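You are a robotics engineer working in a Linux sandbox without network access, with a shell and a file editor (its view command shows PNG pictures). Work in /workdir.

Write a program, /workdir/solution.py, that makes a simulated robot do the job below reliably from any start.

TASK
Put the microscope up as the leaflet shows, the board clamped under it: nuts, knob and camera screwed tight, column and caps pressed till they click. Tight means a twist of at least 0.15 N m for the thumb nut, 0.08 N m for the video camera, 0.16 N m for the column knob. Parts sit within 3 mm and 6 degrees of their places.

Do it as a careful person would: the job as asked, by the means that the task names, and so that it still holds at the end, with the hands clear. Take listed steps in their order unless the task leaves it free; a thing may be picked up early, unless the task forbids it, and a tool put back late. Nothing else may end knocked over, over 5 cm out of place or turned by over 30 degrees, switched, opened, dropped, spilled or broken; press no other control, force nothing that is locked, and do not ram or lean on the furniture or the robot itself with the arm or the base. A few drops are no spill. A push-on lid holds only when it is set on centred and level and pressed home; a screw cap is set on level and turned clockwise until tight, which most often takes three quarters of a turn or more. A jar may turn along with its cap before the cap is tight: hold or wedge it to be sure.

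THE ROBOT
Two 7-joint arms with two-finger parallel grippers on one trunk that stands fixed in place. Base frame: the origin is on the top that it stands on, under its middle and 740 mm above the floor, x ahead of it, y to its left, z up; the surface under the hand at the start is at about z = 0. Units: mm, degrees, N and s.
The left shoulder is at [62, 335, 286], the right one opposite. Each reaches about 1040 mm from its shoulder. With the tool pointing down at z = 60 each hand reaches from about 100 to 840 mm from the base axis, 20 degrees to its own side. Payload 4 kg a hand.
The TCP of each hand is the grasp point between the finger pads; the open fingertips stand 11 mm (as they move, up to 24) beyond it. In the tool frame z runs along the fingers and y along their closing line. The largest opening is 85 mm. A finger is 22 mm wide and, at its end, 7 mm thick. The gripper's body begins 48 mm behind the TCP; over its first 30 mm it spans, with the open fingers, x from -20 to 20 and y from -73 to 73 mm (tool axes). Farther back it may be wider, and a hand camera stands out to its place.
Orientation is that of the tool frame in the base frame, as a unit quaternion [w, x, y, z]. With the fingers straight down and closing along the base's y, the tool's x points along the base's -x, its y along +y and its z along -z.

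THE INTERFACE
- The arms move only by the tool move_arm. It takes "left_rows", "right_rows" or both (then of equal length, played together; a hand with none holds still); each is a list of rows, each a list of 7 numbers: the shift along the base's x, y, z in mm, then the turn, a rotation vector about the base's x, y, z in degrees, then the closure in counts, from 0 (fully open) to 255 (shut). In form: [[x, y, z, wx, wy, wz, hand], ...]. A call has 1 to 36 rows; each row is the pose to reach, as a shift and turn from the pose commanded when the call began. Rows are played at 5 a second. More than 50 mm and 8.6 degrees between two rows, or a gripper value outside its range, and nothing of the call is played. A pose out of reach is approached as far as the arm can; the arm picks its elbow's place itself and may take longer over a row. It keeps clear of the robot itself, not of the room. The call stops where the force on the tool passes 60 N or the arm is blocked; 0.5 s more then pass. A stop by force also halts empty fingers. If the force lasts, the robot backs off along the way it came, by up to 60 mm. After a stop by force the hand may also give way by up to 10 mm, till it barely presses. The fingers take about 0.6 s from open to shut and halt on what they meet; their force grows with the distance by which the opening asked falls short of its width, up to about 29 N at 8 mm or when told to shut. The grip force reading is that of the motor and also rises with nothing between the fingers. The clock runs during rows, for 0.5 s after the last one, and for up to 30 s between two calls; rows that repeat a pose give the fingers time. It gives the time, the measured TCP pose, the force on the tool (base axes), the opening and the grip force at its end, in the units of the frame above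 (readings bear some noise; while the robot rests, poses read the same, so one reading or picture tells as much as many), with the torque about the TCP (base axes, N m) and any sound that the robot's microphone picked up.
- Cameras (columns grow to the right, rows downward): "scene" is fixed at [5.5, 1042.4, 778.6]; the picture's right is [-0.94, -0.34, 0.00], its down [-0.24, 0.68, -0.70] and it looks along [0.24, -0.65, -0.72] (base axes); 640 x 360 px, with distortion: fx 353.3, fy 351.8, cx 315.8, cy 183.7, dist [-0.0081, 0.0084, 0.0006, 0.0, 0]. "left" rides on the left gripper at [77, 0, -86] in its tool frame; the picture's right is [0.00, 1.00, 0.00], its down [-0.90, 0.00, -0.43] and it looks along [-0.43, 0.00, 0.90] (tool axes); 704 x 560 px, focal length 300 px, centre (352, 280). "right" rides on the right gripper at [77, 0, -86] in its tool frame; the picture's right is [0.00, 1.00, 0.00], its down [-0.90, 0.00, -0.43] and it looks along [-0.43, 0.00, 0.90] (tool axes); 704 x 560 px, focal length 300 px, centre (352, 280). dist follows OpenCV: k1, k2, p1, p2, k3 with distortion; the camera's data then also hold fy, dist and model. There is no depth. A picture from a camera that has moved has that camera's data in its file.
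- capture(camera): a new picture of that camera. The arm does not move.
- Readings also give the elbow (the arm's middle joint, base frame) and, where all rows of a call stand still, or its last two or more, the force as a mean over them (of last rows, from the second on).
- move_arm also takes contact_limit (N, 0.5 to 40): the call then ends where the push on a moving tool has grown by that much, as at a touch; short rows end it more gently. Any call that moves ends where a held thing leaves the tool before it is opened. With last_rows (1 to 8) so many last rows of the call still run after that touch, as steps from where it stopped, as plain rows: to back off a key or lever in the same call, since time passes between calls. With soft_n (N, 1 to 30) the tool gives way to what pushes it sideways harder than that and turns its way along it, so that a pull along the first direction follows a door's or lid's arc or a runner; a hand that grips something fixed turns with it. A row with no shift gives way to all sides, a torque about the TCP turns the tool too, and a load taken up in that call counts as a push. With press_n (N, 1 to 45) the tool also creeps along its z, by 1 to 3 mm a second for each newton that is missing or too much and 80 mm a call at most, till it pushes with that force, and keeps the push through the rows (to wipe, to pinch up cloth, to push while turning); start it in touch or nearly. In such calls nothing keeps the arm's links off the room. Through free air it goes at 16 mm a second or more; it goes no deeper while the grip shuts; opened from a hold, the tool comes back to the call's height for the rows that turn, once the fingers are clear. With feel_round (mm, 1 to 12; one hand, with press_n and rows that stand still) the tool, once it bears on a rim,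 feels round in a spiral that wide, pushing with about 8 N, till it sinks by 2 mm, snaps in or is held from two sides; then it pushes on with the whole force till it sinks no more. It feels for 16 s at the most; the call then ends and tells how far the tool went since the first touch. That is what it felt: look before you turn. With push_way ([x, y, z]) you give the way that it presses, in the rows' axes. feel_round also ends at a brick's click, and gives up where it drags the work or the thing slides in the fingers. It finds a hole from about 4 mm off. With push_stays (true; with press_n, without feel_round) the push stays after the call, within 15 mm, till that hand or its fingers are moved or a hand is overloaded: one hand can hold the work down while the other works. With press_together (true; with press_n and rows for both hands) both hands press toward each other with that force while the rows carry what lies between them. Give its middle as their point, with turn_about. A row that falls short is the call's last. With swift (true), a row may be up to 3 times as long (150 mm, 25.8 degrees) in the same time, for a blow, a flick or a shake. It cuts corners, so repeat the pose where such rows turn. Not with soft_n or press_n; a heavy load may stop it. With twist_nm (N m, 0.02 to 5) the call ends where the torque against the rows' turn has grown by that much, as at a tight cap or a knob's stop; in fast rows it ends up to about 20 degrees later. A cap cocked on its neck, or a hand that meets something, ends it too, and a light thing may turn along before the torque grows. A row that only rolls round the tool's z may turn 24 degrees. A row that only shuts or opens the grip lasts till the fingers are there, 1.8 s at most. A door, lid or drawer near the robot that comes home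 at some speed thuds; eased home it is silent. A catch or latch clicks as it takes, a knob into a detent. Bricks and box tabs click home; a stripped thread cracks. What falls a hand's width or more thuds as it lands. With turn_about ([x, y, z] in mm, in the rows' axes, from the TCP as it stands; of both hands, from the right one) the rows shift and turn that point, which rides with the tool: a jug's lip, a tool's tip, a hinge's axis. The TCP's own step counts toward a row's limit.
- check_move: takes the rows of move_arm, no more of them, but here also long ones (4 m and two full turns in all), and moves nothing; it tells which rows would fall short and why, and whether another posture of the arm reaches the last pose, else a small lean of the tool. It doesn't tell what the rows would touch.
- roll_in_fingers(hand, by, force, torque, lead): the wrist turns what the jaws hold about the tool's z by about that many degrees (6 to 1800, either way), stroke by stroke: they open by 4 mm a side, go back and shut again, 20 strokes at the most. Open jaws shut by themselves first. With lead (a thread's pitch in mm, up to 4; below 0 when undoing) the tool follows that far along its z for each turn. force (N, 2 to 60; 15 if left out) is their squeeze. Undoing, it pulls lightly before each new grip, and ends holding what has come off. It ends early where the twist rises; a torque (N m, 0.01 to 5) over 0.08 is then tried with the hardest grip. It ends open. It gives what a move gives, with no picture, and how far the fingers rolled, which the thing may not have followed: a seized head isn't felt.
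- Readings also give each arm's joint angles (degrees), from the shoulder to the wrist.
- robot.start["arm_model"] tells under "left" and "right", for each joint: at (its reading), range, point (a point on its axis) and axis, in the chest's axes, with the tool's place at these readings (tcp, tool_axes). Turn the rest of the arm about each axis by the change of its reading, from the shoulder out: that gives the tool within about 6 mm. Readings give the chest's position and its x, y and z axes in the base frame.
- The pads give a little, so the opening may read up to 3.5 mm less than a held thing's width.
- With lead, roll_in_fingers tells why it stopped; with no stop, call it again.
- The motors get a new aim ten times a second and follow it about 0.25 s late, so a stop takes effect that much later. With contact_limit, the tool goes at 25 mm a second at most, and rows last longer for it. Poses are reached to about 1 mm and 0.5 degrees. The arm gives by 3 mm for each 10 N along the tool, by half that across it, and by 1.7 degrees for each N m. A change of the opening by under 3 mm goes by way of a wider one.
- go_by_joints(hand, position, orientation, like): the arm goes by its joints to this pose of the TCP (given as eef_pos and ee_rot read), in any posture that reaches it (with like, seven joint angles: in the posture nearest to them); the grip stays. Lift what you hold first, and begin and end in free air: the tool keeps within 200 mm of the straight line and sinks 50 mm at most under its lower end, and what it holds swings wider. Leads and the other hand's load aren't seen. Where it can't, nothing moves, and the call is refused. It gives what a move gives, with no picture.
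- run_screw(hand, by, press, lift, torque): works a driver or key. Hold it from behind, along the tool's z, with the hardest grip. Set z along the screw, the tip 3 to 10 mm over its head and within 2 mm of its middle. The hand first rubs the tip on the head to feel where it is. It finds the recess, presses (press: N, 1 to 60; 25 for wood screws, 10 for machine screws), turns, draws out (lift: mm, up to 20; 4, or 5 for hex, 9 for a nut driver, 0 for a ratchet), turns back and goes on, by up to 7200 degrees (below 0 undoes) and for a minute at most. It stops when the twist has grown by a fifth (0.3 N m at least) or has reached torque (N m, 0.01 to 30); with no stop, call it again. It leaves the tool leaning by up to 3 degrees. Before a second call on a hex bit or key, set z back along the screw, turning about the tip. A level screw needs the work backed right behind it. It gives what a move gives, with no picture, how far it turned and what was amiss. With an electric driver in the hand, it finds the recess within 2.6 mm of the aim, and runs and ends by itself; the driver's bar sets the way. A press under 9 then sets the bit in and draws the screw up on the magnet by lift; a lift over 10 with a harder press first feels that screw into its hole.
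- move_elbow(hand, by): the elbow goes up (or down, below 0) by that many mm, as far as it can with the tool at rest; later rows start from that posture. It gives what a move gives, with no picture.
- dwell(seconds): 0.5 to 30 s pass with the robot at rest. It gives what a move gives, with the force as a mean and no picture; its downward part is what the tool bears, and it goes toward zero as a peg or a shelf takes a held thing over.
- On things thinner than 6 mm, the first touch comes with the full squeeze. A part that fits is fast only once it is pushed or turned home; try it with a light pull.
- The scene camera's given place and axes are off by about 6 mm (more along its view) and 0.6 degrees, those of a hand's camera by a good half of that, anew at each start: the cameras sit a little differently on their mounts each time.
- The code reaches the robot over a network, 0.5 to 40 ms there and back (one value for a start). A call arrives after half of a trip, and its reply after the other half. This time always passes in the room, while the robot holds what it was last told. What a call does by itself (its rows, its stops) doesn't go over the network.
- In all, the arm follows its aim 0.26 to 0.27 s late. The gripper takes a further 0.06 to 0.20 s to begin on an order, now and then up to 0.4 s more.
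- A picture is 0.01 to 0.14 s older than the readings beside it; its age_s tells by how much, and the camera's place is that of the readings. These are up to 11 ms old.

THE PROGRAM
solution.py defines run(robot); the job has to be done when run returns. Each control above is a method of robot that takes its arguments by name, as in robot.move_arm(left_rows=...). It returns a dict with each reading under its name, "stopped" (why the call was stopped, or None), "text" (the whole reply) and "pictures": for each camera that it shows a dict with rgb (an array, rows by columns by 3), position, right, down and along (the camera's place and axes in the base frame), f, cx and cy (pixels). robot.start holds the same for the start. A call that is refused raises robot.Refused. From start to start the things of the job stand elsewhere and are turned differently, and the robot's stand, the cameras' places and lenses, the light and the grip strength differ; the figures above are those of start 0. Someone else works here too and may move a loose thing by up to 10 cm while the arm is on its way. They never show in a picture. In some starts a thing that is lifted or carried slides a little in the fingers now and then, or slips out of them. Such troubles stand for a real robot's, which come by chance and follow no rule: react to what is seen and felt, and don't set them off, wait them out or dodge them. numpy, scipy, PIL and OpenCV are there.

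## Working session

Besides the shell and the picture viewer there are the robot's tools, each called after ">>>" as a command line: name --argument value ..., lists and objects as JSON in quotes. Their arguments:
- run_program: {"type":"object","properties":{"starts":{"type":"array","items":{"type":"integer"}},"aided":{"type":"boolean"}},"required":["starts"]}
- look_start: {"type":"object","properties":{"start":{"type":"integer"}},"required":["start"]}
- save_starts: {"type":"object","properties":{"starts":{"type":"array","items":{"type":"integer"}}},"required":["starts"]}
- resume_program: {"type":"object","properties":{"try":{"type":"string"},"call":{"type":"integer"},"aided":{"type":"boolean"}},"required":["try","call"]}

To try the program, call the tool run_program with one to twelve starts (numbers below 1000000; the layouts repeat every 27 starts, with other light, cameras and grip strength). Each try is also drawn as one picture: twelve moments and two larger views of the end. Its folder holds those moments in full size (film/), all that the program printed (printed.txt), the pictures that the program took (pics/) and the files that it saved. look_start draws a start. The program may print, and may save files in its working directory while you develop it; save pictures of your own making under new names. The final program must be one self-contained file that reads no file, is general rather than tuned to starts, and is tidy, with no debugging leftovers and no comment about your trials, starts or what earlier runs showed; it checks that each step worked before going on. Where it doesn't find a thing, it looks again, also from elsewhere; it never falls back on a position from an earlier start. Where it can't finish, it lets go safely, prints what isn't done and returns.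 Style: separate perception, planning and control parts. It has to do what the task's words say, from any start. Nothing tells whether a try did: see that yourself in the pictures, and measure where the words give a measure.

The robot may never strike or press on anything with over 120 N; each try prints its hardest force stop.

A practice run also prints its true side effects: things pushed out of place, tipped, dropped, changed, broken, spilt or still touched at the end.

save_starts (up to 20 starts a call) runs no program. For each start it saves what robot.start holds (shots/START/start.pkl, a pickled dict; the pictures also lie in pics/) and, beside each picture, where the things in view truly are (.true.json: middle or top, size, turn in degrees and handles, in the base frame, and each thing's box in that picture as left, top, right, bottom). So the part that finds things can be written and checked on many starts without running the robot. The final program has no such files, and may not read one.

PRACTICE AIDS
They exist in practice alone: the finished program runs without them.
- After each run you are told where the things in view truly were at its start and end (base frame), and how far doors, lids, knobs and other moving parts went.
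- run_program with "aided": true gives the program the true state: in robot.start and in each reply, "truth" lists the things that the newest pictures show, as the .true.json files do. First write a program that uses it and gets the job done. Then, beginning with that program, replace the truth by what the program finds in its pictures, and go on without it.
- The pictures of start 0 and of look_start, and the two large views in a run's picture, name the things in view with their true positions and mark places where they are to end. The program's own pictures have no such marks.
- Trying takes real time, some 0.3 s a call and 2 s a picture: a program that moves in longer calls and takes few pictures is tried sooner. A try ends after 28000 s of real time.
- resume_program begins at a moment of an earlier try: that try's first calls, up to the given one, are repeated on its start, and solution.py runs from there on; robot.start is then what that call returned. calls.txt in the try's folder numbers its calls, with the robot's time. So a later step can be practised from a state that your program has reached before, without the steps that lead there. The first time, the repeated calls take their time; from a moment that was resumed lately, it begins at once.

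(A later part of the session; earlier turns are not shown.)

```bash
cd /workdir; cat src/40_control.py src/10_kit.py
```

```text
# ======================================================================================
# Control
# ======================================================================================

TOUCH = 3.5                 # N, the push that counts as a touch
CREEP, WALK = 1.2, 4.0      # mm in a row
FEELING = 8.0               # N, the push while a part feels for its hole
SEATED = 2.0                # a part that stops within this of its place has arrived
MISSED = 10.0               # one that sinks this far below its place has gone past it
REBOUND = 10.0              # how far the hand swings back after a stop by twist
SHUT = 255


class Trouble(Exception):
    """Something went wrong that a new try may mend."""


class Refusal(Trouble):
    """The robot wouldn't make a move."""


class NoWay(Trouble):
    """A step can't be done as things stand."""


class Moved(Trouble):
    """Something has to be planned anew, as it stands differently than it was seen."""


class DeadEnd(Exception):
    """The job can't be finished."""


class Lost(Trouble):
    """A part isn't where it was thought to be."""

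    def __init__(self, part, message):
        super().__init__(message)
        self.part = part


class Arm:
    """One arm and its gripper. Every motion is reckoned from the pose that was last read."""

    def __init__(self, robot, hand):
        self.robot, self.hand, self.closure = robot, hand, 0
        self.part, self.grasp, self.clicked = None, None, False
        self.note(robot.start)

    def note(self, reply):
        read = {name: np.array(reply[f"{self.hand}_{name}"], float)
                for name in ("eef_pos", "ee_rot", "joint angles", "force", "opening")}
        self.pose = shift(*read["eef_pos"])
        self.pose[:3, :3] = Rotation.from_quat(np.roll(read["ee_rot"], -1)).as_matrix()
        self.joints, self.force = read["joint angles"], read["force"]
        self.opening = float(np.clip(read["opening"], 0, WIDE_OPEN))
        self.stopped, self.heard = reply.get("stopped") or "", str(reply.get("heard") or "")

    def call(self, control, **arguments):
        try:
            self.note(control(**arguments))
        except self.robot.Refused as refusal:
            raise Refusal(f"a move of the {self.hand} arm was refused: {refusal}") from None
        if "snap" in self.heard or "click" in self.heard or "pop" in self.heard:
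            self.clicked = not self.heard.rstrip("']. ").endswith("pop")
        if self.part:
            self.part.pose = self.pose @ inverse(self.grasp.tool)
            if self.opening < 0.4 * self.grasp.width:
                part, self.part = self.part, None
                raise Lost(part, f"the {part.kind.name} slipped out of the fingers")

    def play(self, targets, **options):
        """Moves through tool poses, one for each row."""
        targets = np.array(targets)
        rows = np.c_[targets[:, :3, 3] - self.pose[:3, 3], turn_vector(targets @ inverse(self.pose))]
        rows = [[*row, self.closure] for row in rows.round(3).tolist()]
        self.call(self.robot.move_arm, **{f"{self.hand}_rows": rows}, **options)

    def toward(self, target, share):
        """The pose that lies a share of the straight way to a target."""
        way, swing = (target - self.pose)[:3, 3], turn_vector(target @ inverse(self.pose))
        return shift(*share * way) @ turned_about(self.pose[:3, 3], share * swing) @ self.pose

    def glide(self, target, pace=20.0, **options):
        """Moves in a straight line, by about so many mm in a row."""
        distance, angle = gap(self.pose, target)
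        count = int(np.clip(np.ceil(max(distance / pace, angle / 6.0)), 1, 36))
        self.play([self.toward(target, (row + 1) / count) for row in range(count)], **options)

    def rise(self, by, pace=20.0, **options):
        self.glide(shift(z=by) @ self.pose, pace, **options)

    def settle(self, target, within=0.35):
        """Takes out what the joints' friction has left of the way to a pose."""
        for leeway in np.linspace(within, 2 * within, 8):
            if length((target - self.pose)[:3, 3] * (1, 1, 0.4)) < leeway > gap(self.pose, target)[1]:
                return
            self.play([self.toward(target, 0.65)])

    def reach(self, joints):
        """Goes to a posture by the joints; where that is refused, along the same way by rows."""
        tool = chain(self.hand, joints)[2]
        orientation = np.roll(Rotation.from_matrix(tool[:3, :3]).as_quat(), 1)
        try:
            self.call(self.robot.go_by_joints, hand=self.hand, like=joints.tolist(),
                      position=tool[:3, 3].tolist(), orientation=orientation.tolist())
        except Refusal:
            if is_flipped(joints) != is_flipped(self.joints):
                return False
            tools = chain(self.hand, between(self.joints, joints, 2.0))[2]
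            for first in range(1, len(tools), 36):
                self.play(tools[first:first + 36])
                if self.stopped or gap(self.pose, tools[first:first + 36][-1])[0] > 10:
                    return False
        return not self.stopped

    def follow(self, route):
        """Goes from posture to posture, and a little way back where it can't go on."""
        for joints in route:
            start = self.pose
            if not self.reach(joints):
                self.glide(self.toward(start, min(1.0, 30 / max(*gap(self.pose, start), 1))))
                return False
        return True

    def swing(self, axis, angle, sink=0.0, **options):
        """Turns anticlockwise round the z axis of a frame; gives the angle that was reached."""
        start = inverse(axis) @ self.pose
        shares = np.linspace(0, 1, int(abs(angle) / 8.4) + 2)[1:]
        self.play([axis @ shift(z=-sink * share) @ spin(angle * share) @ start for share in shares],
                  **options)
        return heading((inverse(axis) @ self.pose @ inverse(start))[:3, 0])

    def press(self, force, rows=6, **options):
        self.play([self.pose] * rows, **pressing(force), **options)

    def ease(self):
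        """Takes a push off, so that the hand doesn't spring forward as it opens."""
        self.press(1.0)

    def open_to(self, opening):
        self.part, self.closure = None, int(np.clip(3 * (WIDE_OPEN - opening), 0, SHUT))
        self.play([self.pose])

    def shut_on(self, width):
        """Shuts the fingers; whether they hold something of that width."""
        self.closure = SHUT
        self.play([self.pose])
        if self.opening > width + 1:
            self.play([self.pose] * 3)
        return -5.0 < self.opening - width < 2.5


def pressing(force):
    return {"press_n": force, "push_way": [0, 0, -1]} if force else {}


class Body:
    """Both arms and the cameras, and the room that they move in. One arm works at a time."""

    def __init__(self, robot):
        self.robot = robot
        self.arms = {hand: Arm(robot, hand) for hand in HANDS}
        self.cameras = {name: Camera() for name in ("scene", *HANDS)}
        self.first_views = [self.view_of(name, picture)
                            for name, picture in robot.start["pictures"].items()]
        self.room = Room(Table(self.first_views), [Thing(ROBOT_STAND, np.eye(4))])

    def view_of(self, name, picture):
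        camera = self.cameras[name]
        view = view_without_robot(picture, camera, self.arms.values(), self.arms.get(name))
        if camera.table_colour is None:
            camera.table_colour = table_colour_in([view])
        view.find_table()
        return view

    def look(self, arm):
        return self.view_of(arm.hand, self.robot.capture(camera=arm.hand)["pictures"][arm.hand])

    def obstacles(self, arm):
        return Obstacles(self.room, arm.hand, self.arms[OTHER[arm.hand]].joints, [arm.part])

    def travel(self, arm, joints):
        """Goes to a posture, by other routes if one fails; whether it got there."""
        load, obstacles = NO_LOAD, self.obstacles(arm)
        if arm.part:
            points = carry(inverse(arm.grasp.tool), arm.part.kind.skin[0])
            load = np.insert(points[thinned(points, 12.0)], 3, 8.0, axis=1)
        for skipped in (0, 4, 8):
            route = Router(obstacles, arm.joints, joints, arm.opening, load).route(skipped)
            if route is not None and arm.follow(route):
                return True
        return False

    def go(self, arm, tool, like):
        """Brings the tool to a pose, in the posture nearest to the given one."""
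        if not self.travel(arm, posture(arm.hand, tool, is_flipped(like))):
            raise Trouble(f"the {arm.hand} arm has no clear way")

    def stand_off(self, arm, tool, stance):
        """Brings the empty hand before a pose, its fingers wide open if there is room for that."""
        tool = tool @ shift(z=-STAND_OFF)
        roomy = self.obstacles(arm).room_for_hand(np.array([arm.pose, tool]), WIDE_OPEN).min() > 6
        arm.open_to(WIDE_OPEN if roomy else min(arm.opening, stance.opening))
        self.go(arm, tool, stance.joints)

    def has_room(self, arm, joints):
        """Which of some postures an arm can take with ample room round it."""
        room = Obstacles(self.room, arm.hand, without=[arm.part]).room_for_arm(joints, WIDE_OPEN)
        return (room > 16) & (slack(joints).min(-1) > 0)

    def visit(self, arm, joints):
        """Goes to a posture if there is room for it; whether it did."""
        return self.has_room(arm, joints[None])[0] and self.travel(arm, joints)

    def is_parked(self, arm):
        return length(chain(arm.hand, PARKED)[2][:, :3, 3] - arm.pose[:3, 3]).min() < 20

    def park(self, arm):
        if not (self.is_parked(arm) or any(self.visit(arm, joints) for joints in PARKED)):
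            raise Trouble(f"the {arm.hand} arm can't get out of the way")

    def use(self, hand):
        self.park(self.arms[OTHER[hand]])
        return self.arms[hand]

    def tolls(self):
        """The cost of using each hand."""
        return {hand: 0.5 * self.is_parked(arm) + 6.0 * (not self.cameras[hand].calibrated)
                for hand, arm in self.arms.items()}


# ======================================================================================
# The kit: shapes of the parts and the leaflet's steps
# ======================================================================================

@dataclass(frozen=True, eq=False)
class Grip:
    """Two opposite faces by which a part can be held; they face along the y of the frame."""
    frame: np.ndarray
    width: float
    breadth: float
    low: float
    high: float
    cost: float = 0.0


ACROSS_X, ACROSS_Y = spin(90), np.eye(4)


def by_ends(height, breadth):
    """The grip on a part's top and bottom, for when it has fallen on its side."""
    return Grip(shift(z=height / 2) @ spin(90, 0), height, breadth, -breadth / 2, breadth / 2, 1.0)


@dataclass(eq=False)
class Kind:
    """A sort of thing. Its frame has z up and the origin at the bottom, as it sits when fitted."""
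    name: str
    solids: list
    grips: tuple = ()
    symmetry: int = 1               # how many turns about z leave it the same
    finger_floor: float = 1.0       # when it is in its place, fingertips stay above this height
    found_at: float = 0.0           # the height of the stand on which it is laid out
    found_lying: bool = False
    reversible: bool = False        # whether it is the same upside down
    wobble: float = 1.0             # how many times more than other parts it can lean in its place

    @cached_property
    def corners(self):
        return np.concatenate([solid.rings.reshape(-1, 3) for solid in self.solids])

    @cached_property
    def centre(self):
        """The centre of gravity."""
        low, high = self.corners.min(0), self.corners.max(0)
        points = low + (high - low) * lattice(*[np.arange(0.02, 1, 0.04)] * 3)
        return points[self.contains(points)].mean(0)

    @cached_property
    def radius(self):
        return length(self.corners - self.centre).max()

    @cached_property
    def likenesses(self):
        return spin(np.arange(self.symmetry) * 360 / self.symmetry)

    def contains(self, points, without=None):
        return np.any([np.zeros(len(points), bool)]
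                      + [solid.depth_of(points) > 0 for solid in self.solids
                         if solid is not without], 0)

    @cached_property
    def edges(self):
        """Samples along the edges: each a point, the edge's direction and its faces' normals."""
        spacing, samples = max(1.2, self.radius / 40), []
        for solid in self.solids:
            start, end, first, second = solid.edges.transpose(1, 0, 2)
            counts = np.maximum(1, np.round(length(end - start) / spacing).astype(int))
            share = np.concatenate([(np.arange(count) + 0.5) / count for count in counts])
            start, end, first, second = np.repeat(solid.edges, counts, 0).transpose(1, 0, 2)
            points = start + (end - start) * share[:, None]
            outer, one, other = (self.contains(points + 0.15 * way, without=solid)
                                 for way in (first + second, first - second, second - first))
            real = np.where(outer, one != other, ~one & ~other)
            samples.append(np.stack([points, unit(end - start), first, second], 1)[real])
        return np.concatenate(samples)

    @cached_property
    def skin(self):
        """Points on the outer surface, their normals and their colours."""
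        spacing = np.clip(self.radius / 25, 2.5, 8.0)
        patches = [solid.skin(spacing) for solid in self.solids]
        points, normals = (np.concatenate(part) for part in zip(*patches))
        colours = np.repeat([solid.colour for solid in self.solids], [len(p) for p, _ in patches])
        bare = np.flatnonzero(~self.contains(points + 0.1 * normals))
        kept = bare[thinned(points[bare] + 0.4 * spacing * normals[bare], 0.7 * spacing)]
        return points[kept], normals[kept], colours[kept]

    @cached_property
    def skin_tree(self):
        return cKDTree(self.skin[0])

    @cached_property
    def off_edges(self):
        """Which points of the skin lie far enough from the sharp edges to show their colour."""
        sharp = np.sum(self.edges[:, 2] * self.edges[:, 3], 1) < 0.8
        return cKDTree(self.edges[sharp, 0]).query(self.skin[0])[0] > max(1.5, self.radius / 40)

    @cached_property
    def rests(self):
        """The different poses in which it can lie on a level surface at height zero."""
        hull, rests = ConvexHull(self.corners), []
        for corners, plane in zip(self.corners[hull.simplices], hull.equations):
            down, sides = plane[:3], np.roll(corners, -1, 0) - corners
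            inward = unit(np.cross(sides, self.centre - corners)) @ down
            alike = self.likenesses[:, :3, :3] @ -down
            if self.reversible and down[2] > 0.9:
                continue
            if ((inward.min() > -0.02 or inward.max() < 0.02)
                    and all(angle_between(alike, rest[2, :3]).min() > 12 for rest in rests)):
                axis = unit(np.cross(down, -Z)) if abs(down[2]) < 0.9999 else X
                rests.append(shift(z=-plane[3]) @ turn(axis * angle_between(down, -Z)))
        return rests

    @cached_property
    def usual_rests(self):
        if self.found_lying:
            return [shift(z=height) @ rest for rest in self.rests if abs(rest[2, 1]) > 0.95
                    for height in {0.0, self.found_at}]
        return [shift(z=self.found_at)]


ROUND = 24


def sleeve(colour, height, width=36, x=0.0, holes=()):
    """A block that slides over the column."""
    return box(colour, width, 28, 0, height, x=x, corner=3,
               holes=[box(colour, 24.6, 16.6, 0, height), *holes])


def socket(width, depth, low, high, x, y):
    """A socket with a chamfered mouth for a bar of the given section."""
    hole = tapered("pale", [(low, width + 0.6, depth + 0.6), (high - 3, width + 0.6, depth + 0.6),
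                            (high, width + 4, depth + 4)], x, y)
    return box("pale", width + 8.8, depth + 8.8, low, high, x, y, holes=[hole])


def ring_on_sleeve(name, colour, height, outside, inside, thickness):
    solids = [sleeve(colour, height), box(colour, 18, 56 - inside / 2 - 2, 0, thickness,
                                          y=-41 + inside / 4),
              disc(colour, outside, 0, thickness, y=-70,
                   holes=[disc(colour, inside, 0, thickness, y=-70)])]
    link = 56 - outside / 2
    return Kind(name, solids, (Grip(shift(y=-14 - link / 2) @ ACROSS_X, 18, link - 4, 0, thickness),
                               Grip(ACROSS_X, 36, 22, 0, height), by_ends(height, 28),
                               Grip(ACROSS_Y, 28, 30, thickness + 1, height, 1.0)))


def screen_solids(low):
    return [box("dark", 40, 10, low, low + 16), box("dark", 128, 13, low + 16, low + 96),
            box("glass", 116, 0.4, low + 22, low + 90, y=-6.5)]


BOTH = (1, -1)
FOOT = Kind("foot", [
    box("pale", 200, 150, 2, 14, corner=10), socket(24, 16, 14, 38.5, 0, 55),
    *(socket(12, 12, 14, 30.5, 85 * side, -15) for side in BOTH),
    *(lathe("metal", [(14, 6), (38.5, 6), (40, 4)], shift(42 * side, -15)) for side in BOTH),
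    *(disc("metal", 5.5, 14, 22.5, 72.5 * side, -57) for side in BOTH)])
STAGE = Kind("stage plate", [
    box("blue", 116, 54, 0, 8, holes=[disc("blue", 7.2, 0, 8, 42 * side) for side in BOTH]),
    *(box("blue", width, depth, 8, high, x * right, y * back) for right in BOTH for back in BOTH
      for width, depth, high, x, y in ((24, 2.5, 12, 44, 10), (2, 8, 11, 27.6, 12.5),
                                       (8.6, 2, 11, 22.3, 15.5)))],
    (Grip(ACROSS_Y, 54, 60, 0, 8), Grip(ACROSS_Y, 54, 116, 0, 8, 2.0),
     *(Grip(shift(44 * side), 22.5, 24, 8, 12, 5.0) for side in BOTH),
     Grip(ACROSS_X, 57.2, 33, 8, 11, 6.0)), symmetry=2)
BOARD = Kind("logic board", [
    box("green", 52, 28, 0, 4), box("metal", 16, 15.6, 4, 5, -11, 4.2)],
    (Grip(ACROSS_Y, 28, 22, 0, 4),), finger_floor=0.4, found_at=12)
CLAMP = Kind("board clamp", [
    box("red", 26, 16, 0, 10, holes=[disc("red", 7.3, 0, 10)]), box("red", 7, 8, 4.5, 10, -16.5)],
    (Grip(ACROSS_Y, 16, 26, 0, 10), Grip(shift(-3.5) @ ACROSS_X, 33, 8, 4.5, 10, 2.0),
     by_ends(10, 16)), finger_floor=4.3)
NUT = Kind("thumb nut", [
    disc("brass", 14, 0, 3), disc("brass", 24.3, 3, 12.5, holes=[disc("brass", 6, 3, 12.5)])],
    (Grip(ACROSS_Y, 24.3, 2, 3, 12.5), by_ends(12.5, 12)), symmetry=ROUND, finger_floor=2.5)
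CAP = Kind("dimmer cap", [disc("dark", 21.6, 0, 15), disc("orange", 16.5, 15, 16)],
           (Grip(ACROSS_Y, 21.6, 2, 0, 15), by_ends(16, 14)), symmetry=ROUND, finger_floor=3.5)
COLUMN = Kind("column", [
    tapered("metal", [(0, 21, 13), (2, 24, 16), (149.5, 24, 16), (153, 19.6, 11.6)]),
    box("metal", 36, 15.8, 24.3, 30), disc("metal", 7.8, 153, 162)],
    (Grip(ACROSS_X, 24, 16, 45, 120), Grip(ACROSS_Y, 16, 24, 60, 140)), symmetry=2, finger_floor=32,
    found_lying=True)
SPACER = Kind("column spacer", [sleeve("red", 24)],
              (Grip(ACROSS_X, 36, 22, 0, 24), Grip(ACROSS_Y, 28, 30, 0, 24), by_ends(24, 28)),
              symmetry=2, finger_floor=3, reversible=True)
RING_LIGHT = ring_on_sleeve("ring light", "cream", 24, 58, 38, 10)
LENS_ARM = ring_on_sleeve("lens arm", "dark", 30, 46, 30.6, 14)
BRACKET = Kind("screen bracket", [sleeve("grey", 20, 134, 49, [box("grey", 41, 10.8, 0, 20, 88)])],
               (Grip(shift(40), 28, 110, 0, 20), by_ends(20, 28)), finger_floor=3, reversible=True)
KNOB = Kind("column knob", [disc("dark", 19.5, 0, 11), disc("dark", 31.5, 11, 23)],
            (Grip(ACROSS_Y, 31.7, 2, 11, 23), by_ends(23, 16)), symmetry=ROUND, finger_floor=8)
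LENS = Kind("zoom lens", [
    disc("dark", 30, 0, 32), disc("dark", 40, 32, 70.5), disc("metal", 24, 70.5, 75.7),
    disc("glass", 17.5, 75.7, 76)], 
    (Grip(ACROSS_Y, 40, 2, 33, 70), Grip(ACROSS_Y, 30, 2, 1, 31, 2.0), by_ends(76, 20)),
    symmetry=ROUND, finger_floor=36)
VIDEO = Kind("video camera", [
    disc("metal", 38, 0, 5), disc("blue", 40.5, 5, 40), disc("dark", 28, 40, 40.3)],
    (Grip(ACROSS_Y, 41.4, 2, 5, 39), by_ends(40.3, 30)), symmetry=ROUND, finger_floor=10)
SCREEN = Kind("screen", screen_solids(0), (Grip(ACROSS_Y, 14, 128, 20, 96),), finger_floor=25,
              wobble=2.5)
LAMP_HEAD = shift(-11.3, 0, 68.5) @ spin(-120, 1)
LAMP = Kind("side lamp", [
    tapered("dark", [(0, 10, 10), (1.5, 12, 12), (38, 12, 12)]), disc("metal", 4.8, 38, 58.5),
    rod("metal", (0, 0, 58), (-6.6, 0, 68.4), 4.8),
    lathe("metal", [(0, 9), (5, 18), (20, 18)], LAMP_HEAD)],
    (Grip(ACROSS_X, 12, 12, 19, 38), Grip(ACROSS_Y, 12, 12, 19, 38),
     *(Grip(LAMP_HEAD @ spin(roll), 18, 2, 5, 20, 4.0) for roll in (0, -20, 20, 90))),
    finger_floor=19, found_at=4, found_lying=True, wobble=1.7)

RACK = Kind("rack", [box("pale", 270, 55, 0, 4.5, x=-65, corner=5), box("pale", 51, 21, 4.5, 22),
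                     *(socket(12, 12, 4.5, 20.5, x, 0) for x in (-110, -170))])
SCREEN_IN_RACK = shift(z=7)
FULL_RACK = Kind("screen in its rack", RACK.solids + screen_solids(SCREEN_IN_RACK[2, 3]))
BOARD_STAND = Kind("board stand", [box("pale", 70, 50, 0, 4, corner=5),
                                   box("pale", 36, 16, 4, 12)])
LEAFLET = Kind("leaflet", [
    box("paper", 420, 192, 0, 3, y=96),
    Solid("paper", [(z, rectangle(420, 3)) for z in (0, 304)], shift(0, 2, 1) @ spin(-30, 0))])
ROBOT_STAND = Kind("robot's stand", [
    disc("grey", 98, 0, 87), box("dark", 190, 47, 87, 106, x=-20),
    rod("grey", (-5, 0, 100), (-185, 0, 770), 42),
    *(disc("pale", 98, 0, 335, 60, 330 * side) for side in BOTH)])

COMES_WITH = {FULL_RACK: [(RACK, np.eye(4)), (SCREEN, SCREEN_IN_RACK)],
              BOARD: [(BOARD, np.eye(4)), (BOARD_STAND, shift(z=-BOARD.found_at))]}
LAID_OUT = {LEAFLET: 2, FOOT: 1, FULL_RACK: 1, STAGE: 1, COLUMN: 1, BRACKET: 1, RING_LIGHT: 1,
            LENS_ARM: 1, BOARD: 1, LENS: 1, VIDEO: 1, LAMP: 2, SPACER: 2, CLAMP: 2, KNOB: 1,
            NUT: 2, CAP: 2}


@dataclass(frozen=True)
class Thread:
    run: float              # how far the part sinks from the thread's start until it is tight
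    turns: float
    twist: float            # N m, what counts as tight
    press: float = 0.0      # N, to wedge a counterpart that would otherwise turn along

    def depth_after(self, turns):
        return self.run * min(turns / self.turns, 1.0)

    def twist_after(self, turns):
        """The twist at which to stop, with a margin that shrinks as the thread runs out."""
        return self.twist * float(np.interp(turns - self.turns, (-1.5, -0.4, 1.0), (1.8, 1.4, 1.07)))


@dataclass(frozen=True, eq=False)
class Step:
    """A part goes straight down into a place on its host."""
    name: str
    kind: Kind
    host: Kind
    place: np.ndarray       # in the host's frame; for a screwed part, the start of its thread
    travel: float           # from where part and host can first meet down to the place
    clicks: bool = False
    thread: Thread = None


def on_column(name, kind, height):
    return [Step(name, kind, COLUMN, shift(z=height), 162 - height)]


def pair(kind, x, y, z, travel, **fastening):
    return [Step(f"{side} {kind.name}", kind, FOOT, shift(sign * x, y, z) @ spin(90 - 90 * sign),
                 travel, **fastening) for side, sign in (("right", 1), ("left", -1))]


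# The leaflet's order; the steps within one phase don't depend on each other.
PHASES = [
    [Step("stage plate", STAGE, FOOT, shift(0, -15, 14), 26)],
    [Step("logic board", BOARD, STAGE, shift(z=8), 3)],
    pair(CLAMP, 42, -15, 22, 18),
    pair(NUT, 42, -15, 38, 2, thread=Thread(6, 6, 0.15)),
    pair(CAP, 72.5, -57, 14, 9, clicks=True),
    [Step("column", COLUMN, FOOT, shift(0, 55, 14), 24.5, clicks=True)],
    on_column("lower spacer", SPACER, 30),
    on_column("ring light", RING_LIGHT, 54),
    on_column("lens arm", LENS_ARM, 78),
    on_column("upper spacer", SPACER, 108),
    on_column("screen bracket", BRACKET, 132),
    [Step("column knob", KNOB, COLUMN, shift(z=159.5), 2.5, thread=Thread(7, 6, 0.16))],
    [Step("zoom lens", LENS, LENS_ARM, shift(0, -70, -18), 32)],
    [Step("video camera", VIDEO, LENS, shift(z=74.5), 1.5, thread=Thread(3.5, 2.85, 0.08, press=16))],
    [*pair(LAMP, 85, -15, 14, 16.5), Step("screen", SCREEN, BRACKET, shift(88, 0, 4), 16)],
]
STEPS = [step for phase in PHASES for step in phase]


def steps_with(kind):
    return [step for step in STEPS if step.kind is kind]


def place_on_foot(step):
    host = np.eye(4) if step.host is FOOT else place_on_foot(steps_with(step.host)[0])
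    return host @ step.place
```

```bash
cd /workdir; cat dev/lib.py dev/plan0.py dev/plan2.py dev/ed.py; cat src/15_arm.py; cat tr sm lg ctx
```

```text
import glob,pickle,time,sys,os,json
for _f in sorted(glob.glob('/workdir/src/[0-9]*.py')): exec(compile(open(_f).read(),_f,'exec'))
np.set_printoptions(precision=2,suppress=True,linewidth=170)
def tile(ims,cols):
    H=max(i.shape[0] for i in ims);W=max(i.shape[1] for i in ims)
    ims=[np.pad(i,((0,H-i.shape[0]),(0,W-i.shape[1]),(0,0))) for i in ims]
    while len(ims)%cols: ims.append(ims[0]*0)
    return np.vstack([np.hstack(ims[i:i+cols]) for i in range(0,len(ims),cols)])
class FakeArm:
    def __init__(s,h,t): s.hand=h;s.joints,s.pose,s.opening=t
def recfile(s): return sorted(glob.glob(f'/workdir/runs/*_start{s}/rec.pkl'))[-1]
def load_rec(s,tags=('start','survey','end')):
    cams={n:Camera() for n in('scene',*HANDS)};views=[]
    for n,p,tag,st in pickle.load(open(recfile(s),'rb')):
        if tag not in tags: continue
        p=dict(p,rgb=cv2.imdecode(p['rgb'],1));arms={h:FakeArm(h,t) for h,t in st.items()}
        v=view_without_robot(p,cams[n],arms.values(),arms.get(n));v.name=n;v.tag=tag
        if cams[n].table_colour is None: cams[n].table_colour=table_colour_in([v])
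        v.find_table();views.append(v)
    return views,cams
def masked(v,f=.4):
    im=v.rgb[:,:,::-1].copy();im[v.table,1]=200;im[v.free==0]//=2
    return cv2.resize(im,None,fx=f,fy=f,interpolation=cv2.INTER_AREA)
def save(im,n='a'): cv2.imwrite(f'/workdir/view/{n}.png',im)
KN={'microscope foot':FOOT,'small screen':FULL_RACK,**{k.name:k for k in LAID_OUT}}
def true_things(s):
    out={}
    for f in glob.glob(f'/workdir/shots/{s%27}/pics/*.true.json'):
        d=json.load(open(f))
        for t in (d['things'] if 'things' in d else d['truth']):
            if t['name'] in KN: out[t['name'],tuple(t['centre'])]=t
    return [truth_thing(t) for t in out.values()]
def truth_thing(t):
    k=KN[t['name']];c=(SCREEN if k is FULL_RACK else k).corners;m=(c.min(0)+c.max(0))/2
    return Thing(k,shift(*t['centre'][:2],k.found_at)@spin(t['yaw'])@shift(-m[0],-m[1]))
def draw(v,things,im=None,col=(0,255,0)):
    im=v.rgb[:,:,::-1].copy() if im is None else im
    for t in things:
        for q in v.project(outline([t],v,(),2)[0]): im[int(q[1]+.5),int(q[0]+.5)]=col
    return im
def crop(v,t,size=200,things=None,label='',r=None):
    c=v.project(t.centre);r=r or max(20,1.5*t.kind.radius*300/max(50,carry(inverse(v.pose),t.centre)[2]));k=size/2/r
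    M=np.array([[k,0,size/2-k*c[0]],[0,k,size/2-k*c[1]]]);im=cv2.warpAffine(v.rgb[:,:,::-1].copy(),M,(size,size),flags=cv2.INTER_CUBIC)
    im=(255*(im/255.)**.7).astype(np.uint8)
    for u in ([t] if things is None else things):
        for q in v.project(outline([u],v,(),(3+3*(size>=500))/k)[0])@M[:,:2].T+M[:,2]: cv2.circle(im,(int(q[0]+.5),int(q[1]+.5)),int(size>=500),(255,0,255),-1)
    cv2.putText(im,label,(2,12),0,.4,(0,255,255),1);return im
def load_found(s,views=True):
    T,E,tb,cl=pickle.load(open(f'/workdir/dev/found/{s}.pkl','rb'));table=Table.__new__(Table);vars(table).update(tb);V=None;table.clutter=cl
    if views:
        V,c=load_rec(s);V=[v for v in V if v.name!='scene']
        for h in HANDS: c[h].error=E[h];c[h].calibrated=True
        for v in V: v.apply_calibration()
    return [Thing(KN[n],p) for n,p in T],V,table
def plan_view(T,tb,cl,k=.3):
    im=np.zeros((int(1300*k),int(2400*k),3),np.uint8);f=lambda P:(np.clip((1000-P[:,0])*k,0,im.shape[0]-1).astype(int),np.clip((1300-P[:,1])*k,0,im.shape[1]-1).astype(int))
    im[f(cl)]=np.c_[cl[:,2]*0+90,np.clip(cl[:,2]*3,0,255),np.clip(cl[:,2]*3-255,0,255)];im=cv2.dilate(im,np.ones((3,3)))
    for t in T: im[f(t.points)]=255
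    c=np.array([[tb.low[0],tb.low[1]],[tb.low[0],tb.high[1]],[tb.high[0],tb.high[1]],[tb.high[0],tb.low[1]]])@tb.axes.T
    cv2.polylines(im,[np.array(f(c)[::-1]).T.astype(np.int32)],True,(0,0,255));return im
exec(open('/workdir/dev/trace.py').read().split('def _wrap')[0]);np.set_printoptions(precision=2)
class Run:
    def __init__(s,name): s.d=glob.glob(f'/workdir/runs/{name}')[0]+'/rec/';s.cache={}
    def load(s,f):
        u=_U(open(s.d+f+'.pkl','rb'));u.view=s.view;return u.load()
    def view(s,n,cam=None):
        name,p,st,c,truth=s.load(f'v{n}');arms={h:FakeArm(h,t) for h,t in st.items()}
        v=view_without_robot(dict(p,rgb=cv2.imdecode(p['rgb'],1)),cam[name] if cam else c,arms.values(),arms.get(name))
        if v.camera.table_colour is None: v.camera.table_colour=table_colour_in([v])
        v.find_table();v.truth=truth;v.name=name;v.number=n;v.arm=arms.get(name);return v
    def states(s): return sorted(int(f.split('state')[-1][:-4]) for f in glob.glob(s.d+'state*'))
    def state(s,k): r=s.load('state%d'%s.states()[k]);vars(r[0]).setdefault('mishaps',[]);return r
def rect(v,T,x0,x1,y0,y1,s,g=5):
    xs,ys=np.meshgrid(np.arange(x0,x1,1/s),np.arange(y1,y0,-1/s));u=v.project(carry(T,np.c_[xs.ravel(),ys.ravel(),0*xs.ravel()])).reshape(*xs.shape,2).astype(np.float32)
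    im=cv2.remap(v.rgb[:,:,::-1].copy(),u,None,cv2.INTER_CUBIC)
    for a in range(-(-x0//g)*g,x1,g):
        for b in range(-(-y0//g)*g,y1,g): cv2.circle(im,(int((a-x0)*s),int((y1-b)*s)),1 if a and b else 2,(0,255,0),-1)
        if a%(2*g)==0: cv2.putText(im,str(a),(int((a-x0)*s)-8,10),0,.35,(0,0,255))
    return im
def step_named(n): return [s for p in PHASES for s in p if s.name==n][0]
def numbers(R,n): return sorted(int(f.split('/'+n)[-1][:-4]) for f in glob.glob(R.d+n+'[0-9]*'))
def built(room,upto):
    A=Assembly([t for t in room.things if t.kind is FOOT][0])
    for st in [s for p in PHASES for s in p]:
        if st.name==upto: break
        t=[t for t in room.besides(*A.things) if t.kind is st.kind][0];t.pose=A.berth_for(st).pose@shift(z=-st.thread.run if st.thread else 0);A.parts[st]=t
    return A
def parts_of_mark(t,v,sc):
    P=Pattern(t,v.eye,150,sc);c=v.colours_at(v.project(carry(t.pose,P.spots)));ok=has_colour(c,P.bounds);m,s=P.match(t.pose,v,False)
    return 'mark %.2f share %.2f colours %.2f n %d'%(m,s,ok.mean(),len(ok)),{k:(int((P.bounds[:,0,0]==k).sum()),round(float(ok[P.bounds[:,0,0]==k].mean()),2),np.median(c[P.bounds[:,0,0]==k],0).round(2).tolist()) for k in set(P.bounds[:,0,0].tolist())}
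def case(r,f):
    a=Run(r).load(f)
    if f[0]=='a': return a[0],a[1],a[3]
    if f[0]=='s': a[0].pose=a[1];return a[0],a[2],a[3]
    return a[0],a[1],()
exec(open('/workdir/dev/lib.py').read())
def room_of(s):
    for d in sorted(glob.glob('runs/*_start*'),reverse=True):
        if int(d.split('start')[1])%27==s and int(d[5:8])>=29 and glob.glob(d+'/rec/state*'):
            R=Run(d[5:]);r=R.state(0)
            if not r[2]: return r[0]
    T,_,tb=load_found(s,0);fr=[t for t in T if t.kind is FULL_RACK][0];T.remove(fr)
    T+=[Thing(RACK,fr.pose),Thing(SCREEN,fr.pose@SCREEN_IN_RACK),Thing(ROBOT_STAND,np.eye(4))]+[Thing(BOARD_STAND,t.pose@shift(z=-12)) for t in T if t.kind is BOARD]
    return Room(tb,T,tb.clutter[tb.clutter[:,2]>10],True)
def plan_all(s,room,verbose):
    foot=[t for t in room.things if t.kind is FOOT][0];hosts={FOOT:foot};done=[];line=[];T0=time.process_time()
    for ph in PHASES:
        goals=[Berth(st.kind,st.place,hosts[st.host],st.travel,st) for st in ph]
        for n in range(8):
            if not goals: break
            t0=time.process_time();parts=[t for t in room.things if t.kind in [g.kind for g in goals] and t not in done]
            tr=next(filter(None,(plan_transfer(room,{'left':0,'right':0},[t for t in parts if t.kind is g.kind],g) for g in goals)),None);dt=time.process_time()-t0
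            if not tr:
                line.append(f'{goals[0].step.name} NONE {dt:.0f}s');part=[t for t in parts if t.kind is goals[0].kind][0];goal=goals[0]
            else:
                part=tr.part;goal=tr.goal;put=Approach(Obstacles(room,tr.hand,without=[part]),tr.goal).best_stance(tr.grasp,is_flipped(tr.take.joints))
                a=part.pose@tr.take.likeness@tr.grasp.tool;b=tr.goal.pose@put.likeness@tr.grasp.tool
                txt='%s %s %.1f=%.1f+%.1f+%.1f w%.0f tilt %.0f/%.0f'%(goal.step.name if goal.step else part.kind.name+' VIA '+(goal.host.kind.name if goal.host else ''),tr.hand[0],tr.cost,tr.grasp.cost,tr.take.cost,put.cost,tr.grasp.width,np.degrees(np.arcsin(a[2,0])),np.degrees(np.arcsin(b[2,0])))+(' str %d'%put.stroke if goal.thread else '')+' %.1fs'%dt
                ob=Obstacles(room,tr.hand);f=is_flipped(tr.take.joints);J=lambda t:posture(tr.hand,t,f);P=carry(inverse(tr.grasp.tool),part.kind.skin[0]);load=np.insert(P[thinned(P,12.0)],3,8.0,axis=1)
                r1=Router(ob,PARKED[0],J(a@shift(z=-STAND_OFF)),tr.take.opening).route();ob=Obstacles(room,tr.hand,without=[part])
                r2=Router(ob,J(shift(z=tr.source.travel+HOVER)@a),J(shift(z=goal.travel+HOVER)@b),tr.grasp.width,load).route()
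                part.pose=goal.pose;r3=Router(Obstacles(room,tr.hand),J(b@shift(z=-STAND_OFF)),PARKED[0],put.opening).route()
                if None in [r and 1 for r in (r1,r2,r3)]: line.append('NOROUTE %s %s'%([r is not None for r in (r1,r2,r3)],txt))
                if verbose: print(txt,'tip',carry(tr.grasp.tool,(0,0,fingertip(tr.grasp.width))).round(1),'op',tr.take.opening,put.opening)
                if tr.cost>10 or not goal.step or dt>15 or (goal.thread and put.stroke<100): line.append(txt if part.kind is not LAMP else 'L%.0f'%tr.cost+'h'*(tr.grasp.width>15)+'v'*(not goal.step))
            part.pose=goal.pose
            if goal.step:
                if goal.thread: part.pose=part.pose@shift(z=-goal.thread.run)
                goals.remove(goal);done.append(part);hosts[part.kind]=part
    print(s,'%.0fs'%(time.process_time()-T0),' | '.join(line),flush=True)
if __name__=='__main__':
    for s in map(int,sys.argv[1:]): plan_all(s,room_of(s),len(sys.argv)==2)
exec(open('/workdir/dev/plan0.py').read().split('def plan_all')[0])
for s in map(int,sys.argv[1:]):
  for order in (1,-1):
    room=room_of(s);A=built(room,'logic board');w=way_aside(room,A);A.move_to(shift(*(w if w is not None else [0]))@A.foot.pose);A=built(room,'right side lamp');line=[];T0=time.process_time()
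    goals=[A.berth_for(st) for st in PHASES[-1][:2]][::order];no=0
    for n in range(9):
        if not goals or no>1: break
        tr=plan_transfer(room,{'left':0,'right':0},[t for t in room.besides(*A.things) if t.kind is LAMP],goals[0])
        if not tr: line.append('NONE');no+=1;goals.reverse();continue
        line.append('%.0f'%tr.cost+'h'*(tr.grasp.width>15)+('!' if tr.goal.step else 'RL'[int(tr.goal.place[0,3]<0)] if tr.goal.host else 't'));tr.part.pose=tr.goal.pose
        if tr.goal.step: A.parts[tr.goal.step]=tr.part;goals.pop(0)
    print(s,order,'%.0fs'%(time.process_time()-T0),' '.join(line),flush=True)
def sub(p,old,new):
    import glob
    p=glob.glob('/workdir/src/'+p+'*')[0] if p[0].isdigit() else '/workdir/'+p
    s=open(p).read()
    if isinstance(old,tuple):
        i=s.index(old[0]);j=s.index(old[1],i) if old[1] else len(s);s=s[:i]+new+s[j:]
    else:
        assert s.count(old)==1,(s.count(old),old);s=s.replace(old,new)
    open(p,'w').write(s)


# ======================================================================================
# The robot's build
# ======================================================================================

HANDS = ("left", "right")
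SIDE = {"left": 1.0, "right": -1.0}
OTHER = {"left": "right", "right": "left"}
SHOULDER = {hand: np.array([60.0, 330.0 * SIDE[hand], 285.9]) for hand in HANDS}
UPPER_ARM, FOREARM, WRIST_TO_TCP, ARM_RADIUS = 420.8, 314.4, 309.5, 56.0
JOINT_LOW = np.array([-175.0, -126.0, -175.0, 2.0, -175.0, -117.0, -175.0])
JOINT_HIGH = np.array([175.0, 126.0, 175.0, 145.0, 175.0, 117.0, 175.0])
WIDE_OPEN = 85.2
PAD_WIDTH, PAD_LENGTH, PAD_THICKNESS = 22.0, 38.0, 7.5
DOWN = np.diag([-1.0, 1.0, -1.0, 1.0])


def fingertip(opening):
    """How far the fingertips stand beyond the TCP; they swing forward as they close."""
    return np.sqrt(57.15 ** 2 - (opening / 2 - 4.8) ** 2) - 32.6


def chain(hand, joints):
    """The elbow, the wrist and the tool's pose for each row of joint angles."""
    q, side = np.asarray(joints, float).T, SIDE[hand]
    elbow = (shift(*SHOULDER[hand]) @ spin(-side * q[0]) @ spin(q[1], 1)
             @ shift(0, 11.6 * side, UPPER_ARM))
    wrist = elbow @ spin(side * q[2]) @ spin(q[3], 1) @ shift(0, -12.9 * side, FOREARM)
    tool = wrist @ spin(side * q[4]) @ spin(q[5], 1) @ spin(side * q[6] + 180)
    return elbow[..., :3, 3], wrist[..., :3, 3], tool @ shift(z=WRIST_TO_TCP)


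def posture(hand, tools, flipped=False):
    """The joint angles, elbow up, that reach each tool pose; limits aren't heeded.

    A flipped wrist bends backward. It can't be flipped while the hand holds something."""
    side = SIDE[hand]
    wrist = tools[..., :3, 3] - tools[..., :3, 2] * WRIST_TO_TCP - SHOULDER[hand]
    cosine = (length(wrist) ** 2 - UPPER_ARM ** 2 - FOREARM ** 2) / (2 * UPPER_ARM * FOREARM)
    bend = np.arccos(np.clip(cosine, -1.0, 1.0))
    lean = (np.arctan2(length(wrist[..., :2]), wrist[..., 2])
            - np.arctan2(FOREARM * np.sin(bend), UPPER_ARM + FOREARM * np.cos(bend)))
    swing, lean, bend = heading(wrist), np.degrees(lean), np.degrees(bend)
    rest = spin(-lean - bend, 1) @ spin(-swing) @ tools @ spin(180)
    sign = -1 if flipped else 1
    twist = heading(sign * rest[..., :2, 2])
    pitch = sign * np.degrees(np.arccos(np.clip(rest[..., 2, 2], -1.0, 1.0)))
    roll = heading(sign * rest[..., 2, :2] * (-1, 1))
    return np.stack([-side * swing, lean, 0 * lean, bend, side * twist, pitch, side * roll], -1)


def is_flipped(joints):
    return bool(joints[5] < 0)


def slack(joints):
    """How far each joint is from its nearer limit."""
    return np.minimum(joints - JOINT_LOW, JOINT_HIGH - joints)


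def finger_link(start, end, width, thickness):
    """A bar between two points in the tool's y-z plane."""
    way = np.subtract(end, start)
    outline = rectangle(width, thickness)
    pose = shift(0, *start) @ spin(heading(way) - 90, 0)
    return Solid("dark", [(-thickness / 2, outline), (length(way) + thickness / 2, outline)], pose)


@lru_cache(maxsize=128)
def gripper_solids(opening):
    tip, solids = fingertip(opening), [box("dark", 40, 56, -100, -51)]
    crank = 0.6 - np.arcsin((opening / 2 - 4.8) / 57.15)
    joints = np.array([(12.7, -76.5), (opening / 2 + 8, tip - 44), (opening / 2 + 10, tip - 30),
                       (opening / 2 + 26, tip - 51), (30.6, -82.5),
                       (30.6 + 31.7 * np.cos(crank), -82.5 + 31.7 * np.sin(crank))])
    for side in (1, -1):
        root, inner, pad, outer, drive, knuckle = joints * (side, 1)
        solids += [box("dark", PAD_WIDTH, PAD_THICKNESS, tip - PAD_LENGTH, tip,
                       y=side * (opening + PAD_THICKNESS) / 2),
                   finger_link(outer, pad, 15, 13), finger_link(root, inner, 39, 13),
                   finger_link(knuckle, outer, 27, 14), finger_link(drive, knuckle, 27, 14)]
    return solids


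def balls_in(solid):
    """Balls (a middle and a radius in each row) that fill a solid."""
    radius = solid.half.min()
    axes = [np.linspace(radius - half, half - radius, int(np.ceil(half / radius - 0.1)))
            for half in solid.half]
    middles = carry(solid.middle, lattice(*axes))
    return np.c_[middles, np.full(len(middles), radius + 1.0)]


@lru_cache(maxsize=128)
def hand_balls(opening):
    """The gripper, the wrist, the camera and the box opposite it as balls in the tool frame."""
    wrist = [(0, 0, z, 48) for z in range(-150, -320, -32)] + [(0, 0, -116, 43), (0, 0, -310, 60)]
    camera = [(82, 0, -97, 31), (52, 0, -118, 22), (55, 22, -165, 31), (55, -22, -165, 31)]
    casing = [(-44, 0, -103, 18), *lattice((-50, -38), (-11, 11), (-91, -115), [12])]
    return np.vstack([*map(balls_in, gripper_solids(opening)), wrist, camera, casing])


def link_middles(hand, joints):
    """Points along the upper arm and the forearm, from the shoulder on, for each row of joints."""
    elbow, wrist, _ = chain(hand, joints)
    return np.concatenate([np.linspace(SHOULDER[hand], elbow, 8, axis=-2),
                           np.linspace(elbow, wrist, 7, axis=-2)[..., 1:-1, :]], -2)


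def link_balls(hand, joints):
    middles = link_middles(hand, joints)
    return np.c_[middles, np.full(len(middles), ARM_RADIUS)]


def whole_arm_balls(hand, joints):
    """An arm from its shoulder to its open fingers as balls."""
    balls = hand_balls(round(WIDE_OPEN))
    return np.vstack([link_balls(hand, joints),
                      np.c_[carry(chain(hand, joints)[2], balls[:, :3]), balls[:, 3]]])
#!/bin/bash
# troubles of a batch
for d in /workdir/runs/$1_start${2:-*}; do echo "${d##*_}: $(grep -v -E "^ |^==|: done|^Not done|^END|^The micro" $d/log.txt | uniq -c | sed 's/^ *1 //; s/^ *//' | cut -c1-90 | tr '\n' '|')"; done
#!/bin/bash
# sm run [from-step-regex]
grep -v "^   #" /workdir/runs/$1*/log.txt | awk -v p="${2:-.}" '$0~p{f=1} f' | sed 's/  */ /g; s/\[ /[/g; s/ \]/]/g; s/\. / /g; s/\.\]/]/g; s/-0 /0 /g' | cut -c1-150
#!/bin/bash
# lg run from to
awk -v a=$2 -v b=$3 '/^   #/{n=substr($1,2)+0} n>=a&&n<=b' /workdir/runs/$1*/log.txt | sed 's/  */ /g; s/\[ /[/g; s/ \]/]/g; s/\. / /g; s/\.\]/]/g; s/-0 /0 /g' | cut -c1-${4:-190}
#!/bin/bash
# ctx run regex before after [width]
grep -m${6:-1} -B$3 -A$4 "$2" /workdir/runs/$1/log.txt | sed 's/  */ /g; s/\[ /[/g; s/ \]/]/g; s/\. / /g; s/\.\]/]/g; s/-0 /0 /g' | cut -c1-${5:-150}
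```

```bash
cd /workdir; export OMP_NUM_THREADS=1 OPENBLAS_NUM_THREADS=1; (python dev/plan0.py 18 11 0 23 24 3 9 19 21 1 2 4 5 6 > /tmp/p_a.txt 2>&1 &) ; (python dev/plan0.py 7 8 10 12 13 14 15 16 17 20 22 25 26 > /tmp/p_b.txt 2>&1 &); ./sm 037_start416 "== right side lamp" | head -70
```

```text
== right side lamp call 1007 t 1839 cpu 85
 PLAN right side lamp VIA [301.8 127.2 6.1] left cost 23.2 w 12 z [0 -99 -12] tip [0 -4.1 27.4] from [192.7 -224.3 7.5] 52s
 again v85 side lamp True marks 0.67 0.05 0.64 delta [-0.2 -0.3 -0.3 -0.2 -0.2 -0]
 held v86 side lamp True marks 0.53 0.53 0.52 0.51 delta [0 0.1 0.2 0.6 -0.4 0.1]
 lowered side lamp to -0.2 side [0.4 0.2]
== right side lamp call 1034 t 1910 cpu 138
 PLAN right side lamp VIA [269.7 4.5 13.8] left cost 18.4 w 12 z [0 -42 -91] tip [0 8.6 27.9] from [340 140 7.8] 15s
 again v87 side lamp True marks 0.61 0.07 0.63 delta [0.5 -0.1 1.3 -0.3 0.9 -0.1]
 held v88 side lamp True marks 0.43 0.45 0.46 0.48 delta [0.1 0.1 0.1 0.2 -0.3 -0.1]
 measure v88 foot True marks 0.61 0.52 delta [-2.4 0.4 0 0 0 0.3]
 lowered side lamp to 1.3 side [0 -1.1]
== right side lamp call 1064 t 1978 cpu 154
 PLAN right side lamp left cost 6.6 w 18 z [-11 28 -95] tip [-24.8 4.2 47.5] from [269.7 -2.1 53.1] 2s
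 sits v89 side lamp True marks 0.51 0.54 0.54 0.31 0.31 delta [0.6 0.2 0 1.7 -4.7 -2]
 again v89 side lamp True marks delta [0.6 0.2 0 1.7 -4.7 -2]
right side lamp: the fingers didn't get hold of the part
== right side lamp call 1075 t 2005 cpu 156
 PLAN right side lamp left cost 9.7 w 18 z [-11 28 -95] tip [-24.8 4.2 47.5] from [270.3 -4.7 52.2] 4s
 sits v90 side lamp True marks 0.49 0.49 0.49 0.51 0.51 delta [0 0 0 0.3 0.2 -0.3]
 again v90 side lamp True marks delta [0 0 0 0.3 0.2 -0.3]
right side lamp: the fingers didn't get hold of the part
== right side lamp call 1083 t 2018 cpu 160
 PLAN right side lamp left cost 12.2 w 18 z [-11 28 -95] tip [-24.8 4.2 47.5] from [270.5 -4.6 52.3] 5s
 sits v91 side lamp True marks 0.46 0.48 0.48 0.50 0.50 delta [0.1 0 0 0.2 -0.4 -0.7]
 again v91 side lamp True marks delta [0.1 0 0 0.2 -0.4 -0.7]
right side lamp: the fingers didn't get hold of the part
== right side lamp call 1091 t 2033 cpu 166
 PLAN right side lamp VIA [439.7 120 5] right cost 15.1 w 12 z [-57 0 -82] tip [-1.7 0 28.3] from [270.5 -4.8 52.2] 27s
 sits v92 side lamp True marks 0.50 0.50 0.50 0.48 0.48 delta [0.1 -0.2 0 -1.7 -0.6 1.3]
 again v92 side lamp True marks delta [0.1 -0.2 0 -1.7 -0.6 1.3]
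 held v93 side lamp False marks 0.23 0.24 0.24 0.24 delta [0 0 0 0 0 0]
 held v94 side lamp False marks 0.24 0.17 0.31 0.15 delta [0 0 0 0 0 0]
 lowered side lamp to 0.7 side [0.1 0.6]
== right side lamp call 1128 t 2129 cpu 193
 PLAN right side lamp right cost 7.3 w 12 z [-91 0 -42] tip [-5.1 0 29] from [400 120 11.9] 1s
 again v95 side lamp True marks 0.58 0.12 0.56 delta [-0.5 1.2 1.6 -0.7 -0.2 0.4]
right side lamp: the right arm has no clear way
 held v96 side lamp False marks 0.27 0.14 0.23 0.30 delta [0 0 0 0 0 0]
 held v97 side lamp True marks 0.41 0.41 0.40 0.40 delta [0.6 -0.3 0.1 -0.7 0.1 -0.4]
 lowered side lamp to 0.5 side [-0.1 -0.3]
== right side lamp call 1158 t 2171 cpu 198
END t 2171 cpu 198 mb 284
```

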